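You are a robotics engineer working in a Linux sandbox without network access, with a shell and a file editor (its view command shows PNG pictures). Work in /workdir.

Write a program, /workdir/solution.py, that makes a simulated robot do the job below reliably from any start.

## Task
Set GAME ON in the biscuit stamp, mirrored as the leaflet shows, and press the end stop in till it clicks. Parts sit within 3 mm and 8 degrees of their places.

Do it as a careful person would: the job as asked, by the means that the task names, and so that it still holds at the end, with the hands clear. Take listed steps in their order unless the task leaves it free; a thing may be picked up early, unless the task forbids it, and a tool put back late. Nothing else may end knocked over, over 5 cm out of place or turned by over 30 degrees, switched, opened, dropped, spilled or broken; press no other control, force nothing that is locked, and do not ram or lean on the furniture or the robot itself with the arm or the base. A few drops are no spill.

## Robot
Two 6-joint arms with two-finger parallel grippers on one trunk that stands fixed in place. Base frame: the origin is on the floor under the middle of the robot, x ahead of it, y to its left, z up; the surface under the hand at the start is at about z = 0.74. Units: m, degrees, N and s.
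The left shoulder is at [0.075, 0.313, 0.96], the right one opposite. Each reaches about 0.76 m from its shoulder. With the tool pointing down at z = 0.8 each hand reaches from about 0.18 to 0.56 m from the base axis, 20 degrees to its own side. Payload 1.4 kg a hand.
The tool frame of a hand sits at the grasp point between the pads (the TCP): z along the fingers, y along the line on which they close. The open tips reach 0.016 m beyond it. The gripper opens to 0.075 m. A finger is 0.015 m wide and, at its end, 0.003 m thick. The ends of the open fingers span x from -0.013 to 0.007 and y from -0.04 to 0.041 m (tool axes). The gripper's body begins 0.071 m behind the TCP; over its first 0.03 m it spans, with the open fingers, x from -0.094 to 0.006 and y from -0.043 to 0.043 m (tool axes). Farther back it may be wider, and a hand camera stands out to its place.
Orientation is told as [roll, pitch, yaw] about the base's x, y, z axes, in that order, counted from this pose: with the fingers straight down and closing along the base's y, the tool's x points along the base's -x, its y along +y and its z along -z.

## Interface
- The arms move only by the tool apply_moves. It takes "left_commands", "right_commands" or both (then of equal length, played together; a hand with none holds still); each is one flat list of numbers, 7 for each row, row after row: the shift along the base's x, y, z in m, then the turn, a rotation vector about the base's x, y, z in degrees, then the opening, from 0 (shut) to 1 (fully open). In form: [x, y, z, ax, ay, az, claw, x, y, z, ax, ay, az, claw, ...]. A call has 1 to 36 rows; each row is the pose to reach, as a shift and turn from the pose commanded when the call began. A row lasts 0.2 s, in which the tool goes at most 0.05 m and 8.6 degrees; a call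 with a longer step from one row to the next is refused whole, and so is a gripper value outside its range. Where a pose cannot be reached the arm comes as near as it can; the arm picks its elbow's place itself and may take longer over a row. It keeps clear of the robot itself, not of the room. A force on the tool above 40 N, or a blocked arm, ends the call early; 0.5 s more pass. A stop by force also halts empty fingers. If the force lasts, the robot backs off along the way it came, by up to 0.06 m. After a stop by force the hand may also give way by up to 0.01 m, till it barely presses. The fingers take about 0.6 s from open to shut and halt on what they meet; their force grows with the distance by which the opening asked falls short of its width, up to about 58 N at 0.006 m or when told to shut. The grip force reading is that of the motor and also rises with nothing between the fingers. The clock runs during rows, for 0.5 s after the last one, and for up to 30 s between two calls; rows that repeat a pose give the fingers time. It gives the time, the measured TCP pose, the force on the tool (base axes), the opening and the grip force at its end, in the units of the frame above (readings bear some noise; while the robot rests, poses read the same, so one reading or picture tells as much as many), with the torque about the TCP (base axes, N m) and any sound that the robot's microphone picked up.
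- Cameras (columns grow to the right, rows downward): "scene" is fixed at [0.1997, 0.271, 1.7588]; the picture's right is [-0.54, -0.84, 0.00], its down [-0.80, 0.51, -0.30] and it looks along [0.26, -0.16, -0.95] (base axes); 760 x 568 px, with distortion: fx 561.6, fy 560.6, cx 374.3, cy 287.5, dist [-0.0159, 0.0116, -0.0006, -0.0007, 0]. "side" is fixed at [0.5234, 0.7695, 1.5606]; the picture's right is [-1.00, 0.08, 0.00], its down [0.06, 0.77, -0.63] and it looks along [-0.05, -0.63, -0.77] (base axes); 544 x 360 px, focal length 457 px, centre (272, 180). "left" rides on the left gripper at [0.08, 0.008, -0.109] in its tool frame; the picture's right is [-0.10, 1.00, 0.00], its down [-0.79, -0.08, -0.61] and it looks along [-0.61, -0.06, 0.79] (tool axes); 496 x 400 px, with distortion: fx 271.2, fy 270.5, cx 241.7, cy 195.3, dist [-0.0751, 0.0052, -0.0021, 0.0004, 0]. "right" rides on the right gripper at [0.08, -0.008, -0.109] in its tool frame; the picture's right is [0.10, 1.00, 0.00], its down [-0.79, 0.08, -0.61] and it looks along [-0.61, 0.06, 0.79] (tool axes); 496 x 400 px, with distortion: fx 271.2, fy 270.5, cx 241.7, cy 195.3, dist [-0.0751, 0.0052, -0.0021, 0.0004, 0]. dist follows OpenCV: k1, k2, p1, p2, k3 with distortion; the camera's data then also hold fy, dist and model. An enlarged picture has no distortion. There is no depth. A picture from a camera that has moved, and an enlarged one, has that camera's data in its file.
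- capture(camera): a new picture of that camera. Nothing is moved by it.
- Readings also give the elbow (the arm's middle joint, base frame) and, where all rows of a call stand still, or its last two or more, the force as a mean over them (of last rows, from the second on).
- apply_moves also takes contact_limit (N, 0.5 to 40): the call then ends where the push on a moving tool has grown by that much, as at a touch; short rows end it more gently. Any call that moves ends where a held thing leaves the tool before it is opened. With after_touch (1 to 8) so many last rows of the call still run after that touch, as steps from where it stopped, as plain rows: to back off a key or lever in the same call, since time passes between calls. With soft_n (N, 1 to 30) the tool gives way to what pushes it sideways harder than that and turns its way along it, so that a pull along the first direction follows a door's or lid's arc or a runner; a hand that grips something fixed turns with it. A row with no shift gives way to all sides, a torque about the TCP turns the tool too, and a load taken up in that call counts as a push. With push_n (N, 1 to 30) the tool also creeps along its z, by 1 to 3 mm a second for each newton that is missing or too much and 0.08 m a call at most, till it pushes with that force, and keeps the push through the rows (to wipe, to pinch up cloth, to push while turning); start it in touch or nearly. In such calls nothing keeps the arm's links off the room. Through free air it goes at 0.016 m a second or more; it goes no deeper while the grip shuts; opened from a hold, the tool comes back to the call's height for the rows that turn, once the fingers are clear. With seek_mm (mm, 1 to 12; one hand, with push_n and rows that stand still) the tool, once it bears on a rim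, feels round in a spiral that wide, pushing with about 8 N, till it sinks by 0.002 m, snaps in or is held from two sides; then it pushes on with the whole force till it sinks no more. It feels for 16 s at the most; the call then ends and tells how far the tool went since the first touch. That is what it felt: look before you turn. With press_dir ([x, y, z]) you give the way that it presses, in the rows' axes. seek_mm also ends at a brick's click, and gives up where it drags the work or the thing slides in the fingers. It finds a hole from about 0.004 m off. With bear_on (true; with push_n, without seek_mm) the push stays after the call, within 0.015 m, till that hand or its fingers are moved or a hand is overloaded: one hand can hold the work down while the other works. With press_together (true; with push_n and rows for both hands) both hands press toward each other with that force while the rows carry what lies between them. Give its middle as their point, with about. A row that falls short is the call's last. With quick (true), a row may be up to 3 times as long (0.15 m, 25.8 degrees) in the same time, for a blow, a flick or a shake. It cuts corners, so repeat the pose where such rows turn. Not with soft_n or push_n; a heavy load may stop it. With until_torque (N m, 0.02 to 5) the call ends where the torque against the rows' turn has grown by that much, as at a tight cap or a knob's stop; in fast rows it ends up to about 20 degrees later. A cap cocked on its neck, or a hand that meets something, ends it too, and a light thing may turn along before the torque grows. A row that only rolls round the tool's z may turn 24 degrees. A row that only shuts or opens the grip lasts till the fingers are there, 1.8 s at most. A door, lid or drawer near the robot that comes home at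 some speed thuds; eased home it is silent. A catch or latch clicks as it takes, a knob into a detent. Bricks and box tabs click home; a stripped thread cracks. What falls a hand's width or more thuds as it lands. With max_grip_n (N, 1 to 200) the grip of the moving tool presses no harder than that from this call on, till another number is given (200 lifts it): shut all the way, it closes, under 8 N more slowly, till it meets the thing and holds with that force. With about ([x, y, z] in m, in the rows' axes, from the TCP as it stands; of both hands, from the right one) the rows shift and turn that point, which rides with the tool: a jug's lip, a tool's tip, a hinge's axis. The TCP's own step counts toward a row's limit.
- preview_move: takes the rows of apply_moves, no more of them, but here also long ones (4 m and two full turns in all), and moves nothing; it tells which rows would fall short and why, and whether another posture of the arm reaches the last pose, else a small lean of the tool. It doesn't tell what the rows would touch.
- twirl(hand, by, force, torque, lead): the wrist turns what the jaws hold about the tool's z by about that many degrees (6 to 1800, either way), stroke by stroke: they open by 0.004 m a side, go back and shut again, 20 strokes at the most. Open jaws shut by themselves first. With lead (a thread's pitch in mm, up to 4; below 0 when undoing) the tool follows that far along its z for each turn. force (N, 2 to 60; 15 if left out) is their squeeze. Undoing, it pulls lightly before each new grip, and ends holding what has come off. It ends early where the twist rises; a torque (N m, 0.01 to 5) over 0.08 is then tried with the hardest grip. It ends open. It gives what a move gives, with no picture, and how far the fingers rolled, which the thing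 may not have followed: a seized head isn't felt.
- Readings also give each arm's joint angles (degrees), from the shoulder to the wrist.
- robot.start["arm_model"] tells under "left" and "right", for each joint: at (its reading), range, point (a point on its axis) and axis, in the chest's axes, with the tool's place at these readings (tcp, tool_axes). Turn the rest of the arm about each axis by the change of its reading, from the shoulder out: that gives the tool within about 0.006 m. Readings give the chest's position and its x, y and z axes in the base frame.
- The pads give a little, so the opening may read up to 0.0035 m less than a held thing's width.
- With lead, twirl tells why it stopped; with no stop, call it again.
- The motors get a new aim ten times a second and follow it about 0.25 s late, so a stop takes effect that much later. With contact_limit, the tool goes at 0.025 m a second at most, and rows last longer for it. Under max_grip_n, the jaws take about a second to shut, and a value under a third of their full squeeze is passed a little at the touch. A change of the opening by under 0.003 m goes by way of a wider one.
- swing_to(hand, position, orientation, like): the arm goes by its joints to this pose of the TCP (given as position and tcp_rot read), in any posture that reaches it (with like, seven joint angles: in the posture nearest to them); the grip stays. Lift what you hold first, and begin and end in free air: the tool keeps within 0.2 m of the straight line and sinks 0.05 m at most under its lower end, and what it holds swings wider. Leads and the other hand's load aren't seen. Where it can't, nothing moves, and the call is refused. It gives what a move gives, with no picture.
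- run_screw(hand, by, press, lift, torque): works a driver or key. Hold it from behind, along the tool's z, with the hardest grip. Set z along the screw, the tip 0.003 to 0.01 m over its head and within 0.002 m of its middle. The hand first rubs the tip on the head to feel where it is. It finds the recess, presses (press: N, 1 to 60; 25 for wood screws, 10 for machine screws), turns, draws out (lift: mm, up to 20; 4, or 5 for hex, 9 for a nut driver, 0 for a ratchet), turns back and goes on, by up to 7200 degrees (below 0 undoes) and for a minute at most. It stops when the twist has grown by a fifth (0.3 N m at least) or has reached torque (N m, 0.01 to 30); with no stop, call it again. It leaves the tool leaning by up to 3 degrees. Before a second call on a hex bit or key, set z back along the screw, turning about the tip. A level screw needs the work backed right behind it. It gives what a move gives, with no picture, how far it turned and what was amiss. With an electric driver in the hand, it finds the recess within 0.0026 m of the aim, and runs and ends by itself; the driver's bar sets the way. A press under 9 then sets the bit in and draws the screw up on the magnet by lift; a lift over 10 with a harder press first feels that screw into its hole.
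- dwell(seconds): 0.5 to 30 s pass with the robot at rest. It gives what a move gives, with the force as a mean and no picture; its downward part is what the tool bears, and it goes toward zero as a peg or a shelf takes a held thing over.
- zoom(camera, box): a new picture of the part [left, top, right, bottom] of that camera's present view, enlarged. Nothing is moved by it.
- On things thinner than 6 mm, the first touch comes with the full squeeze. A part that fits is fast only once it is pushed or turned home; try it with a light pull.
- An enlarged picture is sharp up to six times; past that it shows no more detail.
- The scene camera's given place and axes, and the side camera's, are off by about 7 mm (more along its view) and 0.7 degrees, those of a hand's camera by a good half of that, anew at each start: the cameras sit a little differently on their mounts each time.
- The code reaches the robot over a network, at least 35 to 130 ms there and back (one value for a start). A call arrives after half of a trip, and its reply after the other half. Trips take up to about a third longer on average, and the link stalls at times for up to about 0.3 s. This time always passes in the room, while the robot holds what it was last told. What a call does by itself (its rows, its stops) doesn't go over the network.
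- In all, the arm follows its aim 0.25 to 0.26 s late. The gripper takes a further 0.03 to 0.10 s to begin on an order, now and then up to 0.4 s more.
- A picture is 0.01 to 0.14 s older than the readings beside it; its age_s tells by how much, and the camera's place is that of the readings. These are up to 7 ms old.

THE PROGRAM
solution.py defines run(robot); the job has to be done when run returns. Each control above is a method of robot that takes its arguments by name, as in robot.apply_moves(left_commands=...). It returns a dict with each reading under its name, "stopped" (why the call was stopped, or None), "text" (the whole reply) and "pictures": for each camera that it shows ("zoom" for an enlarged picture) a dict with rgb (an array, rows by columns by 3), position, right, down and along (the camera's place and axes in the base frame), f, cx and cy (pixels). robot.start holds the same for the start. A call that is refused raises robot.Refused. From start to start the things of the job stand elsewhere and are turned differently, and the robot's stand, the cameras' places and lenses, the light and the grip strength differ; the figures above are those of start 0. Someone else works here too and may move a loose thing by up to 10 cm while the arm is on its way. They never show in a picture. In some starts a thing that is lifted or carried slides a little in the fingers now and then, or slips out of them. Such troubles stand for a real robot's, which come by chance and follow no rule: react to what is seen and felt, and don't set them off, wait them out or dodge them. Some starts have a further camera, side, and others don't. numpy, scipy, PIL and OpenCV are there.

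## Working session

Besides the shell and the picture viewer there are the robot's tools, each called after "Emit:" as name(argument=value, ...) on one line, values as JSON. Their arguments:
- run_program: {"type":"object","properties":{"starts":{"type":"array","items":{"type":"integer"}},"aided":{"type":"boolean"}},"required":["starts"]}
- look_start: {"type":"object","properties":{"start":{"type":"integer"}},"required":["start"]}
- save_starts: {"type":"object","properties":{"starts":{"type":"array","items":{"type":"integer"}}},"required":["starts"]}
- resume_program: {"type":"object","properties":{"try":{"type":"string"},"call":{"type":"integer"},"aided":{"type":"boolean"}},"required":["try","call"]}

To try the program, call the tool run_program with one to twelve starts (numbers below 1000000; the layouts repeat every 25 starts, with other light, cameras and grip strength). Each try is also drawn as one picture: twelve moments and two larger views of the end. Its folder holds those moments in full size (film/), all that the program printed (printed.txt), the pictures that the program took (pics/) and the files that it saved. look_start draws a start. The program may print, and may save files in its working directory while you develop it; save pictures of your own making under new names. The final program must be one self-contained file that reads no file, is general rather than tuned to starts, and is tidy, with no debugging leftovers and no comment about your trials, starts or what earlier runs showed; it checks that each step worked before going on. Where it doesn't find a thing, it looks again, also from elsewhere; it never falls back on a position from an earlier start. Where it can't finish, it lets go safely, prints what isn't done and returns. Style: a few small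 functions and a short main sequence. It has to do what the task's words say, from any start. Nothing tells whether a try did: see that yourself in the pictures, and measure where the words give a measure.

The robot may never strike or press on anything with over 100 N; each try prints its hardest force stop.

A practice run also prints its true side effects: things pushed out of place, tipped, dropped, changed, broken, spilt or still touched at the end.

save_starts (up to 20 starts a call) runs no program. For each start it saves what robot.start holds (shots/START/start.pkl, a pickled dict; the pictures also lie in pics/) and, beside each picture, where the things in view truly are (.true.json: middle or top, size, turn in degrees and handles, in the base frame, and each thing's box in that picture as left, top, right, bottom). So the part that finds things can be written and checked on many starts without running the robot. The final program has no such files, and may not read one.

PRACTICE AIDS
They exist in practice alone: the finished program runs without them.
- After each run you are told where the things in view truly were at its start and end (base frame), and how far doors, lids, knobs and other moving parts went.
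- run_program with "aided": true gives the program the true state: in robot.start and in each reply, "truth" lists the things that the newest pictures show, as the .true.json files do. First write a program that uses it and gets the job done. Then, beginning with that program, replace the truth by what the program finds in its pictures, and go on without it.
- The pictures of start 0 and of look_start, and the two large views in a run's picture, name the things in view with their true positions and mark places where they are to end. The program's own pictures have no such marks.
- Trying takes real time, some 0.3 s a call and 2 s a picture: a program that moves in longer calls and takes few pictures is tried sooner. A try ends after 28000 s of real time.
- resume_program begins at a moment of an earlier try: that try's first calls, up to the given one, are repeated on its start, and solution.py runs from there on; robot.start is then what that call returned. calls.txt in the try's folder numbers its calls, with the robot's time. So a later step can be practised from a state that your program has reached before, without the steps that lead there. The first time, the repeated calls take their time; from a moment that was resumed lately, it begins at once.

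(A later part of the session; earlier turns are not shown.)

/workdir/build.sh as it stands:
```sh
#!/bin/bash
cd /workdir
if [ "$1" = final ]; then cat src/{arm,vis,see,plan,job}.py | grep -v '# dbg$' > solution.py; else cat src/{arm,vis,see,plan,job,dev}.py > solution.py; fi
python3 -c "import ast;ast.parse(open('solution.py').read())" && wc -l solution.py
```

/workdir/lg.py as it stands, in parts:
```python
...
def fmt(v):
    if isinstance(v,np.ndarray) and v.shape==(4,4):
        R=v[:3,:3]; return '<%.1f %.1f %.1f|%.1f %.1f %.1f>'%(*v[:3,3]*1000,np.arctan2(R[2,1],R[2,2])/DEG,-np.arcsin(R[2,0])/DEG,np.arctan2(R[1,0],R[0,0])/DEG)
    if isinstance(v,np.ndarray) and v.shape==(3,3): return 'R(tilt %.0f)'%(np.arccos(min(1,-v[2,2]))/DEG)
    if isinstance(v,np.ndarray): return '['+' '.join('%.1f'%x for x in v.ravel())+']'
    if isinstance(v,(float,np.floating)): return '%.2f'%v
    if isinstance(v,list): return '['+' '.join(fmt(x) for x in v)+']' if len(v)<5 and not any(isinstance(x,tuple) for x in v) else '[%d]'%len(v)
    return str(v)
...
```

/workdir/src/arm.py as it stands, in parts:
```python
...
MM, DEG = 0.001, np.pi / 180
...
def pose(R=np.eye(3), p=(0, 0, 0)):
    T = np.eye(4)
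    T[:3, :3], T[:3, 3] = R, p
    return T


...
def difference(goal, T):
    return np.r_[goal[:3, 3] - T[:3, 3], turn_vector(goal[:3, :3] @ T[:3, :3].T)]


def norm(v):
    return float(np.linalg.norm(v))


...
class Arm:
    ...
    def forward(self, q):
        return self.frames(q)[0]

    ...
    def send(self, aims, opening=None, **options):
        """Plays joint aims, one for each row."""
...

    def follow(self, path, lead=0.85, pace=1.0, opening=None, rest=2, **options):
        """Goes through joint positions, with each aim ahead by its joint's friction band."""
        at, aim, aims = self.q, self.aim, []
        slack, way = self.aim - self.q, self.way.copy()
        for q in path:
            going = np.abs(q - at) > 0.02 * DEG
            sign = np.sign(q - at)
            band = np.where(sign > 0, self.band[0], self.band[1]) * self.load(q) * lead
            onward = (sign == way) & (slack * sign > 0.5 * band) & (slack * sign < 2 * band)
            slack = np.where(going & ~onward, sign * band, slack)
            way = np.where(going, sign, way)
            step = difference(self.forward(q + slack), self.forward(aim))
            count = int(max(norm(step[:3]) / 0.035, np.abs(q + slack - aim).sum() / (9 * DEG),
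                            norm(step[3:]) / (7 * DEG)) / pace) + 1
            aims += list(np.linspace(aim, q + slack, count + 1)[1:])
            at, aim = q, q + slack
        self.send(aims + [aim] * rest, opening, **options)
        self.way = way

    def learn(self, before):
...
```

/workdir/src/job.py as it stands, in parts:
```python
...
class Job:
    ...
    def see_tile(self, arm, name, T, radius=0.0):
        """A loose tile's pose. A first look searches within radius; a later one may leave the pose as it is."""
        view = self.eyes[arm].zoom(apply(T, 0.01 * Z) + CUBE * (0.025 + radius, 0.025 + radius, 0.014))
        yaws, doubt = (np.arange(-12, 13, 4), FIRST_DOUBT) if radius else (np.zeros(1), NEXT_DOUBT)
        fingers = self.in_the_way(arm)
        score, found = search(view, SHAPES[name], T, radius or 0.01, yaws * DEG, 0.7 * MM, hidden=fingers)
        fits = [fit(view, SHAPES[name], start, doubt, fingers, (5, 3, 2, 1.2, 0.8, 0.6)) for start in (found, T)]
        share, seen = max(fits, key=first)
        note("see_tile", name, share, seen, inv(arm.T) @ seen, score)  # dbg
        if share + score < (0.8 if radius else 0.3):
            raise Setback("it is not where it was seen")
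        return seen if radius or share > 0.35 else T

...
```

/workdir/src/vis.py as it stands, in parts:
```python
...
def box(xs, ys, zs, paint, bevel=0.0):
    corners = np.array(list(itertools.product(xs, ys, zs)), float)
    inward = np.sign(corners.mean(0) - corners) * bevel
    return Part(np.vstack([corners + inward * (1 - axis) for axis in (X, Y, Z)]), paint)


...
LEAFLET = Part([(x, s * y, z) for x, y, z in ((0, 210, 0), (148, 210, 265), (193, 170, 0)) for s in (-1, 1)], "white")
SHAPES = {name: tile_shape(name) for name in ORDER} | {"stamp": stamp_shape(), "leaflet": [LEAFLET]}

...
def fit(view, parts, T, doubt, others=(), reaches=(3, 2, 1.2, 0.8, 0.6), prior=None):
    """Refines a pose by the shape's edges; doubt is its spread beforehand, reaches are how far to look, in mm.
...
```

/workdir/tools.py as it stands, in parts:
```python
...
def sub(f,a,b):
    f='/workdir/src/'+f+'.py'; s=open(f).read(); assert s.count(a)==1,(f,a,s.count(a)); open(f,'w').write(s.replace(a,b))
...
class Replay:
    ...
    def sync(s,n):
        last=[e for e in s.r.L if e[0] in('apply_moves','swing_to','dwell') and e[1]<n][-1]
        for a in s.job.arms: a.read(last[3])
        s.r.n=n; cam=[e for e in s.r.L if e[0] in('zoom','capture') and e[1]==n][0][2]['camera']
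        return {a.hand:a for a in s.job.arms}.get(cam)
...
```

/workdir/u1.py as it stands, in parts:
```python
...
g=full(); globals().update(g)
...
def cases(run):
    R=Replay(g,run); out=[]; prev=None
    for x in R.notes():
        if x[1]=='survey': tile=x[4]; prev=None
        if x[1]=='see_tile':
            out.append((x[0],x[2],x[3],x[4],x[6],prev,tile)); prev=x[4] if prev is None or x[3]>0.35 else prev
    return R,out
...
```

```bash
cd /workdir && cp -r src src_026 && python3 - <<'E'
from tools import *
sub('arm','''        """Goes through joint positions, with each aim ahead by its joint's friction band."""
''','''        """Goes through joint positions, with each aim ahead by its joint's friction band.
        Before a joint turns back its play is taken up, or the others would run ahead of it."""
''')
sub('arm','''            step = difference(self.forward(q + slack), self.forward(aim))
            count = int(max(norm(step[:3]) / 0.035, np.abs(q + slack - aim).sum() / (9 * DEG),
                            norm(step[3:]) / (7 * DEG)) / pace) + 1
            aims += list(np.linspace(aim, q + slack, count + 1)[1:])
            at, aim = q, q + slack
        self.send(aims + [aim] * rest, opening, **options)
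        self.way = way
''','''            if min(np.abs(at + slack - aims[-1]).max(), np.abs(q - at).max()) > 1 * DEG:
                aims += self.between(aims[-1], at + slack)
            aims += self.between(aims[-1], q + slack)
            at = q
        self.send(aims[1:] + aims[-1:] * rest, opening)
        self.way = way
''')
sub('arm','at, aim, aims = self.q, self.aim, []','at, aims = self.q, [self.aim]')
sub('arm','def follow(self, path, lead=0.85, pace=1.0, opening=None, rest=2, **options):','''def between(self, begin, end):
        """The aims from one to the next, in steps short enough for a row."""
        step = difference(self.forward(end), self.forward(begin))
        rows = max(norm(step[:3]) / 0.035, norm(step[3:]) / (7 * DEG), np.abs(end - begin).sum() / (9 * DEG))
        return list(np.linspace(begin, end, int(rows) + 2)[1:])

    def follow(self, path, lead=0.85, opening=None, rest=2):''')
sub('vis','''SHAPES = {name''','''RIM = box((-13, 13), (-16, 16), (0, 7.5), "wood")
SHAPES = {name''')
sub('job','''        """A loose tile's pose. A first look searches within radius; a later one may leave the pose as it is."""
''','''        """A loose tile's pose. A first look searches within radius; a later one may leave the pose as it is.
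        After a poor fit it is tried without its foot, which a tray's rim may hide."""
''')
sub('job','''        fits = [fit(view, SHAPES[name], start, doubt, fingers, (5, 3, 2, 1.2, 0.8, 0.6)) for start in (found, T)]
        share, seen = max(fits, key=first)
''','''        best_fit = lambda parts: max((fit(view, parts, start, doubt, fingers, (5, 3, 2, 1.2, 0.8, 0.6))
                                      for start in (found, T)), key=first)
        share, seen = best_fit(SHAPES[name])
        if share < 0.5:
            upper = best_fit(SHAPES[name] + [RIM])
            share, seen = upper if upper[0] > share - 0.1 else (share, seen)
''')
E
grep -n "pace\|follow(\|\.line(.*contact\|max_grip" src/{arm,job}.py | cut -c1-160
cat > u4.py <<'E'
from u1 import *
run=sys.argv[1]; R,cs=cases(run); job=R.job; out=[]
g['note']=lambda *a: out.append(a)
for n,name,share,seen,score,prev,tile in cs:
    if not int(sys.argv[2])<=n<=int(sys.argv[3]): continue
    arm=R.sync(n)
    T=last if prev is not None else pose(tile[:3,:3],tile[:3,3]+np.array([17,-8,0])*MM)
    try: last=job.see_tile(arm,name,T,0.04*(prev is None))
    except Setback as e: print(n,e); continue
    print(n,'was %.2f'%share,fmt(seen),'now %.2f'%out[-1][2],fmt(last))
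E
OMP_NUM_THREADS=1 python3 u4.py 026_start134 520 700
```

```text
src/arm.py:153:        return list(np.linspace(begin, end, int(rows) + 2)[1:])
src/arm.py:155:    def follow(self, path, lead=0.85, opening=None, rest=2):
src/arm.py:202:            self.follow([self.q + step])
src/arm.py:218:        self.follow(path, **options)
src/arm.py:236:        self.send(np.linspace(self.aim, eased, 4)[1:])
src/arm.py:245:        aims = np.linspace(self.aim, aim, 11)
src/job.py:214:        arm.grip(0, max_grip_n=15)
src/job.py:250:        for ease in np.linspace(1, 1.6, 12):
526 was 0.43 <627.1 -92.4 729.7|-3.4 0.0 -177.9> now 0.43 <611.7 -97.6 744.9|-1.2 1.5 -172.3>
528 was 0.25 <632.1 -98.9 731.2|-3.5 -0.2 -175.9> now 0.54 <612.4 -102.9 744.7|-1.7 2.1 -171.9>
545 was 0.30 <631.3 -91.5 727.9|-4.1 -0.1 -177.0> now 0.51 <607.6 -98.6 744.7|-0.7 2.0 -171.4>
547 was 0.16 <641.6 -101.3 730.1|-4.1 -0.1 -176.8> now 0.62 <607.5 -104.0 744.9|-1.0 2.4 -171.3>
551 was 0.09 <643.2 -101.8 727.9|-4.1 -0.2 -177.1> now 0.53 <607.3 -103.6 744.5|-1.5 2.7 -170.8>
566 was 0.36 <628.2 -95.1 730.5|-1.4 -0.4 179.4> now 0.45 <605.3 -98.4 744.6|-1.5 1.6 -177.7>
568 was 0.36 <608.4 -102.6 742.2|-1.8 0.1 -178.7> now 0.56 <605.6 -102.5 744.4|-2.0 2.1 -177.4>
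596 was 0.31 <622.5 -96.8 735.8|-1.6 1.3 179.5> now 0.49 <606.7 -98.3 743.8|-1.1 2.6 -178.3>
640 was 0.26 <617.6 -96.3 735.7|-1.5 3.8 -176.9> now 0.47 <606.1 -98.6 744.5|-0.5 2.8 -178.6>
664 was 0.42 <608.9 -97.8 742.1|-1.8 3.1 -176.0> now 0.46 <606.5 -97.8 743.9|-1.7 2.8 -177.4>
674 was 0.37 <627.5 -94.5 730.6|-2.6 -0.2 -178.7> now 0.44 <605.5 -98.5 744.6|-0.8 1.6 -178.4>
676 was 0.15 <629.2 -98.9 731.6|-2.5 -0.3 -177.3> now 0.52 <605.6 -102.8 744.4|-1.4 2.0 -177.5>
692 was 0.35 <627.8 -94.6 730.0|-2.2 -0.2 -179.1> now 0.48 <605.3 -98.5 744.8|-1.3 1.7 -177.8>
694 was 0.40 <608.8 -102.3 742.0|-2.7 0.4 -178.2> now 0.53 <605.6 -102.7 744.2|-1.6 2.1 -177.7>
698 was 0.38 <606.8 -102.0 747.4|-2.8 0.6 -178.6> now 0.41 <610.0 -101.9 746.5|-1.7 2.5 -179.7>
```

```bash
cd /workdir && ./build.sh
```

```text
1466 solution.py
```

Emit:
run_program(starts=[159,184,162,155,150,165,166,173,171,153,151,157])

```text
start 159: the program ran to its end; ended at 1112 s after 556 calls; force stops 0; side effects: none; picture: runs/027_start159/film.png
truly, at the start (base frame, m): biscuit stamp middle [0.493, 0.106, 0.756], turned -88.0 degrees; purple letter tile middle [0.59, -0.244, 0.75], turned 133.0 degrees; blue letter tile middle [0.359, 0.411, 0.75], turned 156.0 degrees; blank tile middle [0.614, 0.142, 0.749], turned 0.0 degrees; green letter tile middle [0.494, -0.053, 0.754], turned -170.0 degrees; pink letter tile middle [0.601, 0.084, 0.75], turned -99.0 degrees; orange letter tile middle [0.606, -0.106, 0.75], turned -172.0 degrees; red letter tile middle [0.339, 0.223, 0.75], turned -137.0 degrees; end stop middle [0.413, 0.015, 0.749], turned -75.0 degrees; teal letter tile middle [0.503, 0.367, 0.754], turned -86.0 degrees; grey tile tray middle [0.503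, 0.367, 0.745], turned -86.0 degrees; brown letter tile middle [0.469, -0.17, 0.754], turned -98.0 degrees; stamp leaflet middle [0.756, 0.182, 0.873], turned -85.0 degrees; cream tile tray middle [0.505, -0.12, 0.745], turned -90.0 degrees
truly, at the end (base frame, m): biscuit stamp middle [0.492, 0.106, 0.756], turned -89.0 degrees; purple letter tile middle [0.49, 0.179, 0.768], turned 91.0 degrees; blue letter tile middle [0.491, 0.159, 0.768], turned 91.0 degrees; blank tile middle [0.491, 0.139, 0.767], turned -89.0 degrees; green letter tile middle [0.492, 0.119, 0.768], turned -89.0 degrees; pink letter tile middle [0.492, 0.099, 0.768], turned -89.0 degrees; orange letter tile middle [0.492, 0.079, 0.768], turned -89.0 degrees; red letter tile middle [0.493, 0.059, 0.768], turned -89.0 degrees; end stop middle [0.493, 0.035, 0.767], turned -89.0 degrees; teal letter tile middle [0.503, 0.367, 0.754], turned -86.0 degrees; brown letter tile middle [0.469, -0.17, 0.754], turned -98.0 degrees; grey tile tray middle [0.503, 0.367, 0.745], turned -86.0 degrees; cream tile tray middle [0.505, -0.12, 0.745], turned -90.0 degrees
GAME ON is set and the end stop has clicked in.

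start 184: the program ran to its end; ended at 1140 s after 585 calls; force stops 0; side effects: none; picture: runs/027_start184/film.png
truly, at the start (base frame, m): biscuit stamp middle [0.493, 0.106, 0.756], turned -88.0 degrees; purple letter tile middle [0.59, -0.244, 0.75], turned 133.0 degrees; blue letter tile middle [0.36, 0.411, 0.75], turned 156.0 degrees; blank tile middle [0.614, 0.141, 0.749], turned 0.0 degrees; green letter tile middle [0.494, -0.053, 0.754], turned -170.0 degrees; pink letter tile middle [0.601, 0.084, 0.75], turned -99.0 degrees; orange letter tile middle [0.606, -0.106, 0.75], turned -172.0 degrees; red letter tile middle [0.339, 0.223, 0.75], turned -137.0 degrees; end stop middle [0.413, 0.014, 0.749], turned -75.0 degrees; brown letter tile middle [0.469, -0.17, 0.754], turned -98.0 degrees; cream tile tray middle [0.505, -0.12, 0.745], turned -90.0 degrees; teal letter tile middle [0.503, 0.367, 0.754], turned -86.0 degrees; grey tile tray middle [0.503, 0.367, 0.745], turned -86.0 degrees; stamp leaflet middle [0.756, 0.181, 0.873], turned -85.0 degrees
truly, at the end (base frame, m): biscuit stamp middle [0.492, 0.105, 0.756], turned -89.0 degrees; purple letter tile middle [0.491, 0.178, 0.768], turned 91.0 degrees; blue letter tile middle [0.491, 0.158, 0.768], turned 91.0 degrees; blank tile middle [0.491, 0.138, 0.767], turned -89.0 degrees; green letter tile middle [0.492, 0.118, 0.768], turned -89.0 degrees; pink letter tile middle [0.492, 0.098, 0.768], turned -89.0 degrees; orange letter tile middle [0.494, 0.078, 0.768], turned -89.0 degrees; red letter tile middle [0.493, 0.058, 0.768], turned -89.0 degrees; end stop middle [0.494, 0.034, 0.767], turned -90.0 degrees; teal letter tile middle [0.503, 0.367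, 0.754], turned -86.0 degrees; brown letter tile middle [0.469, -0.17, 0.754], turned -98.0 degrees; grey tile tray middle [0.503, 0.367, 0.745], turned -86.0 degrees; cream tile tray middle [0.505, -0.12, 0.745], turned -90.0 degrees
N: it is not where it was seen
blank: the stamp is not where it was seen
GAME ON is set and the end stop has clicked in.

start 162: the program ran to its end; ended at 981 s after 562 calls; force stops 0; side effects: none; picture: runs/027_start162/film.png
truly, at the start (base frame, m): biscuit stamp middle [0.345, 0.009, 0.756], turned -77.0 degrees; purple letter tile middle [0.602, 0.074, 0.75], turned -17.0 degrees; blue letter tile middle [0.454, -0.044, 0.75], turned 82.0 degrees; blank tile middle [0.523, 0.123, 0.749], turned -147.0 degrees; green letter tile middle [0.493, -0.155, 0.754], turned 164.0 degrees; pink letter tile middle [0.509, 0.023, 0.75], turned -126.0 degrees; orange letter tile middle [0.556, -0.053, 0.75], turned -93.0 degrees; red letter tile middle [0.48, 0.076, 0.75], turned -70.0 degrees; end stop middle [0.738, -0.218, 0.749], turned -88.0 degrees; teal letter tile middle [0.511, 0.286, 0.754], turned -89.0 degrees; grey tile tray middle [0.511, 0.286, 0.745], turned -89.0 degrees; brown letter tile middle [0.474, -0.27, 0.754], turned -94.0 degrees; cream tile tray middle [0.507, -0.217, 0.745], turned -86.0 degrees; folded blue t-shirt middle [0.492, 0.771, 0.771], turned -89.0 degrees
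truly, at the end (base frame, m): biscuit stamp middle [0.343, 0.008, 0.756], turned -78.0 degrees; purple letter tile middle [0.328, 0.08, 0.768], turned -78.0 degrees; blue letter tile middle [0.332, 0.061, 0.768], turned 102.0 degrees; blank tile middle [0.336, 0.041, 0.767], turned 102.0 degrees; green letter tile middle [0.341, 0.022, 0.768], turned -78.0 degrees; pink letter tile middle [0.345, 0.002, 0.768], turned -78.0 degrees; orange letter tile middle [0.349, -0.018, 0.768], turned -78.0 degrees; red letter tile middle [0.353, -0.037, 0.768], turned -78.0 degrees; end stop middle [0.358, -0.061, 0.767], turned -78.0 degrees; brown letter tile middle [0.475, -0.27, 0.754], turned -94.0 degrees; teal letter tile middle [0.511, 0.286, 0.754], turned -89.0 degrees; grey tile tray middle [0.511, 0.286, 0.745], turned -89.0 degrees; cream tile tray middle [0.507, -0.217, 0.745], turned -86.0 degrees
N: something may have been moved
GAME ON is set and the end stop has clicked in.

start 155: the program ran to its end; ended at 1150 s after 613 calls; force stops 0; side effects: none; picture: runs/027_start155/film.png
truly, at the start (base frame, m): biscuit stamp middle [0.48, -0.058, 0.756], turned 177.0 degrees; purple letter tile middle [0.592, -0.293, 0.754], turned 142.0 degrees; blue letter tile middle [0.334, 0.238, 0.75], turned -4.0 degrees; blank tile middle [0.574, 0.237, 0.753], turned -95.0 degrees; green letter tile middle [0.659, 0.013, 0.75], turned -155.0 degrees; pink letter tile middle [0.599, 0.041, 0.75], turned -176.0 degrees; orange letter tile middle [0.535, -0.265, 0.754], turned 51.0 degrees; red letter tile middle [0.452, 0.309, 0.75], turned 159.0 degrees; end stop middle [0.613, -0.241, 0.753], turned -166.0 degrees; teal letter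 tile middle [0.555, 0.2, 0.754], turned -90.0 degrees; grey tile tray middle [0.555, 0.2, 0.745], turned -90.0 degrees; brown letter tile middle [0.522, -0.329, 0.754], turned -90.0 degrees
truly, at the end (base frame, m): biscuit stamp middle [0.48, -0.058, 0.756], turned 176.0 degrees; purple letter tile middle [0.554, -0.062, 0.768], turned 176.0 degrees; blue letter tile middle [0.534, -0.06, 0.768], turned -4.0 degrees; blank tile middle [0.514, -0.06, 0.767], turned 176.0 degrees; green letter tile middle [0.494, -0.059, 0.768], turned 176.0 degrees; pink letter tile middle [0.474, -0.057, 0.768], turned 176.0 degrees; orange letter tile middle [0.454, -0.056, 0.768], turned 176.0 degrees; red letter tile middle [0.434, -0.055, 0.768], turned 176.0 degrees; end stop middle [0.41, -0.053, 0.767], turned 176.0 degrees; brown letter tile middle [0.522, -0.329, 0.754], turned -90.0 degrees; cream tile tray middle [0.551, -0.275, 0.745], turned -82.0 degrees; teal letter tile middle [0.555, 0.2, 0.754], turned -90.0 degrees; grey tile tray middle [0.555, 0.2, 0.745], turned -90.0 degrees
GAME ON is set and the end stop has clicked in.

start 150: the program ran to its end; ended at 1237 s after 644 calls; force stops 0; side effects: none; picture: runs/027_start150/film.png
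truly, at the start (base frame, m): biscuit stamp middle [0.551, 0.072, 0.756], turned -96.0 degrees; purple letter tile middle [0.36, 0.064, 0.75], turned -64.0 degrees; blue letter tile middle [0.377, 0.3, 0.75], turned -41.0 degrees; blank tile middle [0.618, 0.424, 0.749], turned 49.0 degrees; green letter tile middle [0.448, 0.109, 0.75], turned -111.0 degrees; pink letter tile middle [0.58, 0.226, 0.754], turned 119.0 degrees; orange letter tile middle [0.463, -0.028, 0.75], turned -179.0 degrees; red letter tile middle [0.369, 0.372, 0.75], turned -130.0 degrees; end stop middle [0.41, -0.108, 0.749], turned 172.0 degrees; teal letter tile middle [0.568, 0.291, 0.754], turned -90.0 degrees; grey tile tray middle [0.568, 0.291, 0.745], turned -90.0 degrees; brown letter tile middle [0.521, -0.23, 0.754], turned -96.0 degrees; cream tile tray middle [0.554, -0.178, 0.745], turned -88.0 degrees
truly, at the end (base frame, m): biscuit stamp middle [0.55, 0.072, 0.756], turned -97.0 degrees; purple letter tile middle [0.559, 0.145, 0.768], turned -97.0 degrees; blue letter tile middle [0.557, 0.126, 0.768], turned -97.0 degrees; blank tile middle [0.554, 0.106, 0.767], turned 83.0 degrees; green letter tile middle [0.552, 0.086, 0.768], turned -97.0 degrees; pink letter tile middle [0.549, 0.066, 0.768], turned -97.0 degrees; orange letter tile middle [0.546, 0.046, 0.768], turned -97.0 degrees; red letter tile middle [0.544, 0.026, 0.768], turned -97.0 degrees; end stop middle [0.541, 0.002, 0.767], turned -98.0 degrees; brown letter tile middle [0.521, -0.23, 0.754], turned -96.0 degrees; teal letter tile middle [0.568, 0.291, 0.754], turned -90.0 degrees; grey tile tray middle [0.568, 0.291, 0.745], turned -90.0 degrees; cream tile tray middle [0.554, -0.178, 0.745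], turned -88.0 degrees
E: it has moved in the fingers
E: the left arm stopped: stopped in row 1 (left hand): the held thing left the tool; the commanded pose is now the measured one
GAME ON is set and the end stop has clicked in.

start 165: the program ran to its end; ended at 1348 s after 659 calls; force stops 0; side effects: none; picture: runs/027_start165/film.png
truly, at the start (base frame, m): biscuit stamp middle [0.418, 0.286, 0.756], turned 95.0 degrees; purple letter tile middle [0.66, -0.292, 0.75], turned -6.0 degrees; blue letter tile middle [0.417, -0.037, 0.75], turned 92.0 degrees; blank tile middle [0.402, 0.075, 0.749], turned -156.0 degrees; green letter tile middle [0.687, -0.19, 0.75], turned -48.0 degrees; pink letter tile middle [0.508, 0.305, 0.754], turned -161.0 degrees; orange letter tile middle [0.531, -0.174, 0.754], turned 89.0 degrees; red letter tile middle [0.594, 0.072, 0.75], turned -143.0 degrees; end stop middle [0.596, -0.307, 0.749], turned -112.0 degrees; teal letter tile middle [0.565, 0.319, 0.754], turned -92.0 degrees; brown letter tile middle [0.519, -0.22, 0.754], turned -98.0 degrees; grey tile tray middle [0.565, 0.319, 0.745], turned -92.0 degrees; cream tile tray middle [0.555, -0.17, 0.745], turned -90.0 degrees
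truly, at the end (base frame, m): biscuit stamp middle [0.417, 0.282, 0.756], turned 95.0 degrees; purple letter tile middle [0.424, 0.209, 0.768], turned 95.0 degrees; blue letter tile middle [0.422, 0.229, 0.768], turned -85.0 degrees; blank tile middle [0.42, 0.249, 0.767], turned -85.0 degrees; green letter tile middle [0.418, 0.269, 0.768], turned 95.0 degrees; pink letter tile middle [0.416, 0.289, 0.768], turned 95.0 degrees; orange letter tile middle [0.414, 0.308, 0.768], turned 95.0 degrees; red letter tile middle [0.412, 0.328, 0.768], turned 95.0 degrees; end stop middle [0.411, 0.353, 0.767], turned 96.0 degrees; brown letter tile middle [0.519, -0.22, 0.754], turned -98.0 degrees; teal letter tile middle [0.565, 0.319, 0.754], turned -92.0 degrees; grey tile tray middle [0.565, 0.319, 0.745], turned -92.0 degrees; cream tile tray middle [0.555, -0.17, 0.745], turned -90.0 degrees
N: something may have been moved
A: it is not where it was seen
GAME ON is set and the end stop has clicked in.

start 166: the program ran to its end; ended at 1169 s after 627 calls; force stops 0; side effects: none; picture: runs/027_start166/film.png
truly, at the start (base frame, m): biscuit stamp middle [0.486, -0.035, 0.756], turned -91.0 degrees; purple letter tile middle [0.615, -0.352, 0.75], turned -155.0 degrees; blue letter tile middle [0.586, 0.022, 0.75], turned 147.0 degrees; blank tile middle [0.577, 0.338, 0.749], turned 112.0 degrees; green letter tile middle [0.501, -0.26, 0.754], turned -29.0 degrees; pink letter tile middle [0.547, 0.259, 0.754], turned 36.0 degrees; orange letter tile middle [0.408, 0.003, 0.75], turned -116.0 degrees; red letter tile middle [0.405, 0.186, 0.75], turned -180.0 degrees; end stop middle [0.359, -0.118, 0.749], turned -101.0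 degrees; brown letter tile middle [0.469, -0.32, 0.754], turned -98.0 degrees; cream tile tray middle [0.505, -0.27, 0.745], turned -90.0 degrees; teal letter tile middle [0.505, 0.2, 0.754], turned -90.0 degrees; grey tile tray middle [0.505, 0.2, 0.745], turned -90.0 degrees; folded blue t-shirt middle [0.492, 0.721, 0.771], turned -89.0 degrees; folded navy t-shirt middle [0.495, 0.725, 0.75], turned -91.0 degrees
truly, at the end (base frame, m): biscuit stamp middle [0.484, -0.034, 0.756], turned -92.0 degrees; purple letter tile middle [0.487, 0.039, 0.768], turned -92.0 degrees; blue letter tile middle [0.486, 0.019, 0.768], turned 88.0 degrees; blank tile middle [0.485, -0.001, 0.767], turned 88.0 degrees; green letter tile middle [0.484, -0.021, 0.768], turned -92.0 degrees; pink letter tile middle [0.484, -0.041, 0.768], turned -92.0 degrees; orange letter tile middle [0.483, -0.061, 0.768], turned -92.0 degrees; red letter tile middle [0.483, -0.081, 0.768], turned -92.0 degrees; end stop middle [0.482, -0.105, 0.767], turned -92.0 degrees; brown letter tile middle [0.469, -0.32, 0.754], turned -98.0 degrees; cream tile tray middle [0.505, -0.27, 0.745], turned -90.0 degrees; teal letter tile middle [0.504, 0.2, 0.754], turned -90.0 degrees; grey tile tray middle [0.503, 0.2, 0.745], turned -90.0 degrees
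GAME ON is set and the end stop has clicked in.

start 173: the program ran to its end; ended at 1300 s after 658 calls; force stops 0; side effects: none; picture: runs/027_start173/film.png
truly, at the start (base frame, m): biscuit stamp middle [0.412, 0.106, 0.756], turned 0.0 degrees; purple letter tile middle [0.551, 0.114, 0.75], turned 100.0 degrees; blue letter tile middle [0.554, 0.193, 0.75], turned -65.0 degrees; blank tile middle [0.501, 0.485, 0.749], turned -130.0 degrees; green letter tile middle [0.388, 0.025, 0.75], turned 67.0 degrees; pink letter tile middle [0.67, 0.439, 0.75], turned 1.0 degrees; orange letter tile middle [0.448, -0.059, 0.754], turned -32.0 degrees; red letter tile middle [0.444, 0.188, 0.75], turned 15.0 degrees; end stop middle [0.452, -0.234, 0.749], turned -22.0 degrees; teal letter tile middle [0.487, 0.346, 0.754], turned -91.0 degrees; brown letter tile middle [0.466, -0.172, 0.754], turned -102.0 degrees; grey tile tray middle [0.487, 0.346, 0.745], turned -91.0 degrees; cream tile tray middle [0.506, -0.124, 0.745], turned -94.0 degrees; stamp leaflet middle [0.738, 0.095, 0.873], turned -82.0 degrees
truly, at the end (base frame, m): biscuit stamp middle [0.412, 0.106, 0.756], turned 1.0 degrees; purple letter tile middle [0.339, 0.105, 0.768], turned 1.0 degrees; blue letter tile middle [0.359, 0.106, 0.768], turned -179.0 degrees; blank tile middle [0.379, 0.105, 0.767], turned -179.0 degrees; green letter tile middle [0.399, 0.106, 0.768], turned 1.0 degrees; pink letter tile middle [0.419, 0.106, 0.768], turned 1.0 degrees; orange letter tile middle [0.439, 0.106, 0.768], turned 1.0 degrees; red letter tile middle [0.459, 0.107, 0.768], turned 1.0 degrees; end stop middle [0.483, 0.107, 0.767], turned 1.0 degrees;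 teal letter tile middle [0.487, 0.346, 0.754], turned -91.0 degrees; grey tile tray middle [0.487, 0.346, 0.745], turned -91.0 degrees; brown letter tile middle [0.466, -0.172, 0.754], turned -102.0 degrees; cream tile tray middle [0.506, -0.124, 0.745], turned -94.0 degrees
N: it cannot reach the bay as it is held
O: it is not where it was seen
M: the fingers did not get round it
GAME ON is set and the end stop has clicked in.

start 171: the program ran to its end; ended at 1092 s after 602 calls; force stops 0; side effects: none; picture: runs/027_start171/film.png
truly, at the start (base frame, m): biscuit stamp middle [0.501, -0.026, 0.756], turned -89.0 degrees; purple letter tile middle [0.425, -0.098, 0.75], turned -132.0 degrees; blue letter tile middle [0.362, -0.063, 0.75], turned 93.0 degrees; blank tile middle [0.541, 0.337, 0.749], turned 180.0 degrees; green letter tile middle [0.602, 0.01, 0.75], turned -174.0 degrees; pink letter tile middle [0.302, 0.328, 0.75], turned 154.0 degrees; orange letter tile middle [0.487, -0.253, 0.754], turned 20.0 degrees; red letter tile middle [0.414, -0.02, 0.75], turned 116.0 degrees; end stop middle [0.359, -0.282, 0.749], turned -148.0 degrees; brown letter tile middle [0.469, -0.32, 0.754], turned -98.0 degrees; cream tile tray middle [0.505, -0.27, 0.745], turned -90.0 degrees; teal letter tile middle [0.505, 0.2, 0.754], turned -90.0 degrees; grey tile tray middle [0.505, 0.2, 0.745], turned -90.0 degrees; folded blue t-shirt middle [0.492, 0.721, 0.771], turned -89.0 degrees; folded navy t-shirt middle [0.495, 0.725, 0.75], turned -91.0 degrees
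truly, at the end (base frame, m): biscuit stamp middle [0.502, -0.026, 0.756], turned -89.0 degrees; purple letter tile middle [0.5, 0.048, 0.768], turned -89.0 degrees; blue letter tile middle [0.5, 0.028, 0.768], turned 91.0 degrees; blank tile middle [0.501, 0.008, 0.767], turned -89.0 degrees; green letter tile middle [0.501, -0.013, 0.768], turned -89.0 degrees; pink letter tile middle [0.502, -0.033, 0.768], turned -89.0 degrees; orange letter tile middle [0.503, -0.053, 0.768], turned -88.0 degrees; red letter tile middle [0.502, -0.073, 0.768], turned -89.0 degrees; end stop middle [0.503, -0.097, 0.767], turned -88.0 degrees; brown letter tile middle [0.469, -0.32, 0.754], turned -98.0 degrees; cream tile tray middle [0.505, -0.27, 0.745], turned -90.0 degrees; teal letter tile middle [0.505, 0.2, 0.754], turned -90.0 degrees; grey tile tray middle [0.505, 0.2, 0.745], turned -90.0 degrees
GAME ON is set and the end stop has clicked in.

start 153: the program ran to its end; ended at 1093 s after 582 calls; force stops 0; side effects: none; picture: runs/027_start153/film.png
truly, at the start (base frame, m): biscuit stamp middle [0.496, -0.004, 0.756], turned -95.0 degrees; purple letter tile middle [0.647, -0.26, 0.75], turned 135.0 degrees; blue letter tile middle [0.482, 0.191, 0.754], turned -43.0 degrees; blank tile middle [0.423, 0.108, 0.749], turned 82.0 degrees; green letter tile middle [0.566, -0.014, 0.75], turned -174.0 degrees; pink letter tile middle [0.409, -0.047, 0.75], turned 6.0 degrees; orange letter tile middle [0.467, -0.226, 0.754], turned 67.0 degrees; red letter tile middle [0.488, 0.318, 0.754], turned 89.0 degrees; end stop middle [0.393, 0.01, 0.749], turned -178.0 degrees; brown letter tile middle [0.468, -0.271, 0.754], turned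 -96.0 degrees; cream tile tray middle [0.502, -0.22, 0.745], turned -88.0 degrees; teal letter tile middle [0.485, 0.252, 0.754], turned -87.0 degrees; grey tile tray middle [0.485, 0.252, 0.745], turned -87.0 degrees; stamp leaflet middle [0.729, 0.108, 0.873], turned -89.0 degrees
truly, at the end (base frame, m): biscuit stamp middle [0.495, -0.003, 0.756], turned -96.0 degrees; purple letter tile middle [0.502, 0.07, 0.768], turned -96.0 degrees; blue letter tile middle [0.501, 0.05, 0.768], turned -96.0 degrees; blank tile middle [0.498, 0.031, 0.767], turned 84.0 degrees; green letter tile middle [0.497, 0.011, 0.768], turned -96.0 degrees; pink letter tile middle [0.494, -0.009, 0.768], turned -96.0 degrees; orange letter tile middle [0.493, -0.029, 0.768], turned -96.0 degrees; red letter tile middle [0.49, -0.049, 0.768], turned -96.0 degrees; end stop middle [0.488, -0.073, 0.767], turned -95.0 degrees; brown letter tile middle [0.468, -0.271, 0.754], turned -96.0 degrees; teal letter tile middle [0.485, 0.252, 0.754], turned -87.0 degrees; grey tile tray middle [0.485, 0.252, 0.745], turned -87.0 degrees; cream tile tray middle [0.502, -0.22, 0.745], turned -88.0 degrees
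N: it is not where it was seen
GAME ON is set and the end stop has clicked in.

start 151: the program ran to its end; ended at 1222 s after 601 calls; force stops 0; side effects: none; picture: runs/027_start151/film.png
truly, at the start (base frame, m): biscuit stamp middle [0.408, 0.091, 0.756], turned -180.0 degrees; purple letter tile middle [0.547, -0.309, 0.75], turned 43.0 degrees; blue letter tile middle [0.451, 0.232, 0.75], turned 162.0 degrees; blank tile middle [0.617, 0.29, 0.753], turned 133.0 degrees; green letter tile middle [0.544, -0.056, 0.75], turned -107.0 degrees; pink letter tile middle [0.352, 0.157, 0.75], turned 152.0 degrees; orange letter tile middle [0.415, -0.18, 0.75], turned -68.0 degrees; red letter tile middle [0.528, 0.226, 0.754], turned 156.0 degrees; end stop middle [0.672, -0.304, 0.749], turned -84.0 degrees; brown letter tile middle [0.519, -0.22, 0.754], turned -98.0 degrees; cream tile tray middle [0.555, -0.17, 0.745], turned -90.0 degrees; teal letter tile middle [0.555, 0.3, 0.754], turned -90.0 degrees; grey tile tray middle [0.555, 0.3, 0.745], turned -90.0 degrees
truly, at the end (base frame, m): biscuit stamp middle [0.408, 0.091, 0.756], turned -179.0 degrees; purple letter tile middle [0.482, 0.092, 0.768], turned -179.0 degrees; blue letter tile middle [0.462, 0.092, 0.768], turned -179.0 degrees; blank tile middle [0.442, 0.092, 0.767], turned 1.0 degrees; green letter tile middle [0.422, 0.091, 0.768], turned -179.0 degrees; pink letter tile middle [0.402, 0.091, 0.768], turned -179.0 degrees; orange letter tile middle [0.382, 0.091, 0.768], turned -179.0 degrees; red letter tile middle [0.362, 0.091, 0.768], turned -179.0 degrees; end stop middle [0.337, 0.09, 0.767], turned 0.0 degrees; brown letter tile middle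 [0.519, -0.22, 0.754], turned -98.0 degrees; teal letter tile middle [0.555, 0.3, 0.754], turned -90.0 degrees; grey tile tray middle [0.555, 0.3, 0.745], turned -90.0 degrees; cream tile tray middle [0.555, -0.169, 0.745], turned -90.0 degrees
N: it is not where it was seen
GAME ON is set and the end stop has clicked in.

start 157: the program ran to its end; ended at 1138 s after 620 calls; force stops 0; side effects: none; picture: runs/027_start157/film.png
truly, at the start (base frame, m): biscuit stamp middle [0.556, -0.006, 0.756], turned -172.0 degrees; purple letter tile middle [0.525, 0.178, 0.75], turned -22.0 degrees; blue letter tile middle [0.393, 0.246, 0.75], turned -158.0 degrees; blank tile middle [0.623, 0.152, 0.749], turned -114.0 degrees; green letter tile middle [0.564, -0.299, 0.75], turned -3.0 degrees; pink letter tile middle [0.416, 0.363, 0.75], turned 149.0 degrees; orange letter tile middle [0.422, -0.082, 0.75], turned -1.0 degrees; red letter tile middle [0.438, 0.287, 0.75], turned 169.0 degrees; end stop middle [0.564, -0.105, 0.753], turned -133.0 degrees; brown letter tile middle [0.519, -0.22, 0.754], turned -98.0 degrees; teal letter tile middle [0.557, 0.31, 0.754], turned -90.0 degrees; cream tile tray middle [0.555, -0.17, 0.745], turned -90.0 degrees; grey tile tray middle [0.557, 0.31, 0.745], turned -90.0 degrees
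truly, at the end (base frame, m): biscuit stamp middle [0.559, -0.004, 0.756], turned -173.0 degrees; purple letter tile middle [0.632, 0.005, 0.768], turned 7.0 degrees; blue letter tile middle [0.612, 0.002, 0.768], turned -173.0 degrees; blank tile middle [0.592, -0.001, 0.767], turned -173.0 degrees; green letter tile middle [0.572, -0.003, 0.768], turned -173.0 degrees; pink letter tile middle [0.553, -0.005, 0.768], turned -173.0 degrees; orange letter tile middle [0.533, -0.008, 0.768], turned -173.0 degrees; red letter tile middle [0.513, -0.01, 0.768], turned -173.0 degrees; end stop middle [0.489, -0.013, 0.767], turned -174.0 degrees; brown letter tile middle [0.519, -0.22, 0.754], turned -98.0 degrees; teal letter tile middle [0.557, 0.31, 0.754], turned -90.0 degrees; grey tile tray middle [0.557, 0.31, 0.745], turned -90.0 degrees; cream tile tray middle [0.555, -0.17, 0.745], turned -90.0 degrees
GAME ON is set and the end stop has clicked in.
```

```bash
cd /workdir; for r in 027_start184 027_start150 027_start173 027_start165 026_start136; do echo == $r; python3 lg.py $r plan see_tile see_stamp see_held miss closing gap SETBACK | grep -B7 -A2 "SETBACK [^N]" | cut -c1-170; done
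```

```text
== 027_start184
160 gap 21.60 22.00
162 see_held blank 0.77 <8.4 -0.0 23.5|179.9 -29.5 180.0> [-0.5 -0.0 -1.9 0.0 -0.5 -0.0]
164 see_stamp 0.81 <493.5 102.0 744.4|1.3 -3.2 -88.7>
166 see_stamp 0.86 <494.0 99.7 743.1|1.7 -0.8 -87.4>
166 see_held blank 0.77 <8.4 -0.0 23.5|179.9 -29.5 180.0> [0.0 0.0 0.0 0.0 0.0 0.0]
166 miss [-5.8 -1.1 22.4 -0.6 -1.9 -1.2] 25.95
170 see_stamp 0.39 <491.6 114.4 743.4|2.2 -0.3 -87.5>
170 SETBACK blank the stamp is not where it was seen
174 plan blank 2.23 left <-4.2 0.0 24.6|179.9 29.5 180.0> 0.00 <488.0 28.7 760.4|-0.1 0.1 -88.1> True
177 see_stamp 0.88 <492.8 104.7 749.0|1.4 0.2 -88.1>
== 027_start150
258 see_tile E 0.55 <450.6 102.9 740.2|1.0 -1.7 -111.1> <19.5 0.7 39.8|149.8 -0.1 -90.1> 0.89
261 closing <10.2 -0.1 26.2|150.4 -0.3 -90.2> <9.8 0.0 26.3|150.0 -0.0 -90.0>
262 gap 19.20 20.00
264 see_held E 0.79 <10.8 -0.1 26.0|150.3 -0.1 -90.0> [0.4 -0.1 -0.2 -0.1 -0.3 -0.0]
266 see_stamp 0.87 <549.9 63.1 740.0|0.6 -2.3 -96.9>
268 see_stamp 0.93 <551.4 66.7 740.0|0.7 -2.3 -96.7>
268 see_held E 0.00 <10.8 -0.1 26.0|150.3 -0.1 -90.0> [-0.0 0.0 -0.0 0.0 0.0 0.0]
268 SETBACK E it has moved in the fingers
   269 l t=514 rows=5 cmd=[7.7 -5.1 53.6] p=[538.7 -4.4 810.1] F=[0.0 -0.1 0.9] gap=0.0 stopped in row 1 (left hand): the held thing left the tool; the commanded pose is 
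269 SETBACK E the left arm stopped: stopped in row 1 (left hand): the held thing left the tool; the commanded pose is now the measured one
282 see_stamp 0.88 <548.9 77.7 746.2|-0.8 2.2 -97.2>
284 see_stamp 0.91 <549.0 75.4 746.2|-1.1 2.4 -97.2>
== 027_start173
100 see_stamp 0.91 <414.5 99.6 739.1|0.1 -3.0 -1.3>
102 see_stamp 0.79 <414.4 99.0 739.9|0.3 -2.9 -1.2>
104 see_stamp 0.87 <413.8 97.5 741.7|0.2 -3.0 -1.3>
106 see_stamp 0.91 <413.7 96.4 743.5|0.0 -2.9 -1.3>
108 see_stamp 0.95 <413.6 95.6 744.3|-0.1 -3.0 -1.3>
117 plan O 0.90 left <0.0 1.9 27.8|180.0 15.0 90.0> 0.00 <479.1 105.8 760.3|-0.4 0.2 0.8> True
120 see_tile O 0.00 <590.1 215.3 741.5|0.1 -0.2 127.1> <-20.8 18.3 93.0|-165.1 3.4 78.7> 0.00
120 SETBACK O it is not where it was seen
126 plan O 0.62 left <0.0 0.2 28.1|180.0 10.0 90.0> 0.00 <479.1 105.8 760.3|-0.4 0.2 0.8> True
129 see_tile O 0.95 <486.7 187.5 739.4|-2.6 -0.9 92.3> <11.3 1.5 86.5|-172.1 0.6 92.3> 0.84
--
317 see_stamp 0.90 <413.5 99.6 739.1|-0.1 -3.1 -1.2>
319 see_stamp 0.83 <413.8 99.2 740.1|0.2 -2.8 -1.1>
321 see_stamp 0.89 <413.9 98.2 741.6|0.2 -2.8 -1.0>
330 plan M 7.88 left <-6.3 -0.0 26.9|180.0 40.0 180.0> 0.00 <350.0 0.0 740.0|0.0 -0.0 -40.0> False
333 see_tile M 0.84 <676.4 441.6 744.8|2.4 -2.0 0.1> <48.4 -4.3 70.2|-178.2 -38.8 -179.1> 0.82
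335 see_tile M 0.92 <674.4 439.5 745.3|2.7 -2.2 0.6> <23.7 -2.9 37.3|-179.5 -39.1 179.8> 0.82
341 closing <4.6 0.5 23.1|180.0 -38.7 -179.6> <12.5 0.0 24.7|180.0 -40.0 180.0>
341 SETBACK M the fingers did not get round it
347 plan M 10.93 left <-6.2 0.0 24.8|180.0 40.0 180.0> 0.00 <350.0 0.0 740.0|0.0 -0.0 -40.0> False
350 see_tile M 0.84 <676.7 441.4 744.9|2.4 -2.0 0.1> <51.6 -0.4 69.9|-178.1 -38.6 -179.1> 0.83
== 027_start165
378 see_stamp 0.85 <421.5 287.3 735.7|-0.3 -2.3 97.0>
382 see_stamp 0.91 <421.2 287.1 736.4|-0.6 -2.1 96.8>
384 see_stamp 0.91 <421.0 287.3 736.4|-0.7 -2.1 96.8>
386 see_stamp 0.88 <419.8 286.3 736.9|-0.5 -2.0 96.8>
388 see_stamp 0.88 <419.1 286.1 737.3|-0.5 -2.0 96.8>
398 plan A 2.48 right <0.0 0.9 27.6|180.0 10.0 90.0> 0.00 <350.0 0.0 740.0|0.0 -0.0 40.0> False
401 see_tile A 0.22 <576.1 -180.3 735.4|0.5 -0.4 86.5> <-27.6 -3.5 88.2|-170.1 -0.2 92.1> 0.21
401 SETBACK A it is not where it was seen
407 plan A 3.53 right <0.0 4.8 26.8|180.0 30.0 90.0> 0.00 <350.0 80.0 740.0|0.0 -0.0 80.0> False
410 see_tile A 0.65 <582.1 -182.1 738.0|1.3 1.0 82.3> <36.9 0.1 70.3|-149.3 -0.6 88.5> 0.83
== 026_start136
521 see_stamp 0.89 <433.3 -52.2 739.6|2.7 -0.9 -177.6>
523 see_stamp 0.87 <432.9 -52.6 739.4|2.9 -0.9 -177.5>
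533 plan stop 0.57 right <1.9 -0.0 27.8|180.0 15.0 -0.0> 0.00 <359.8 -54.7 761.3|0.4 -0.6 -177.3> True
536 see_tile stop 0.98 <557.1 -282.6 742.5|-1.3 0.4 116.9> <18.8 3.5 76.9|179.4 14.0 1.9> 0.96
538 see_tile stop 0.99 <555.9 -283.0 743.1|-1.7 0.5 116.8> <8.9 1.2 44.9|179.0 14.7 0.5> 0.95
544 closing <4.7 0.9 25.4|179.4 15.4 0.1> <5.4 -0.0 27.3|180.0 15.0 -0.0>
545 gap 29.40 17.80
545 SETBACK stop it was not gripped squarely
552 plan stop 1.58 right <1.6 -0.0 26.2|180.0 15.0 -0.0> 0.00 <359.8 -54.7 761.3|0.4 -0.6 -177.3> True
555 see_tile stop 0.99 <557.4 -282.0 742.5|-0.7 0.6 116.6> <20.9 0.2 81.4|-179.4 14.3 2.7> 0.95
```

```bash
cd /workdir && ./build.sh final && python3 tidy.py; wc -l solution.py; cat build.sh
```

```text
1408 solution.py
False 120 0
['# ---------------------------------------------------------------- shapes (in mm)', '# ---------------------------------------------------------------- pictures', '# ---------------------------------------------------------------- fitting shapes to pictures', '# ---------------------------------------------------------------- finding the parts', '# ---------------------------------------------------------------- choosing grasps', '# ---------------------------------------------------------------- the job', '    # ------------------------------------------------------------ the table as a whole', '    # ------------------------------------------------------------ looking from a hand', '    # ------------------------------------------------------------ the steps']
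[(40, 'search'), (35, 'insert'), (32, 'slide'), (28, 'visible_edges'), (27, 'advance'), (26, 'pick'), (26, 'edge_offsets'), (25, 'fit'), (22, 'find_tile'), (21, 'plan'), (19, 'press'), (18, 'strain'), (18, 'follow'), (16, 'track_stamp')]
1408 solution.py
#!/bin/bash
cd /workdir
if [ "$1" = final ]; then cat src/{arm,vis,see,plan,job}.py | grep -v '# dbg$' > solution.py; else cat src/{arm,vis,see,plan,job,dev}.py > solution.py; fi
python3 -c "import ast;ast.parse(open('solution.py').read())" && wc -l solution.py
```

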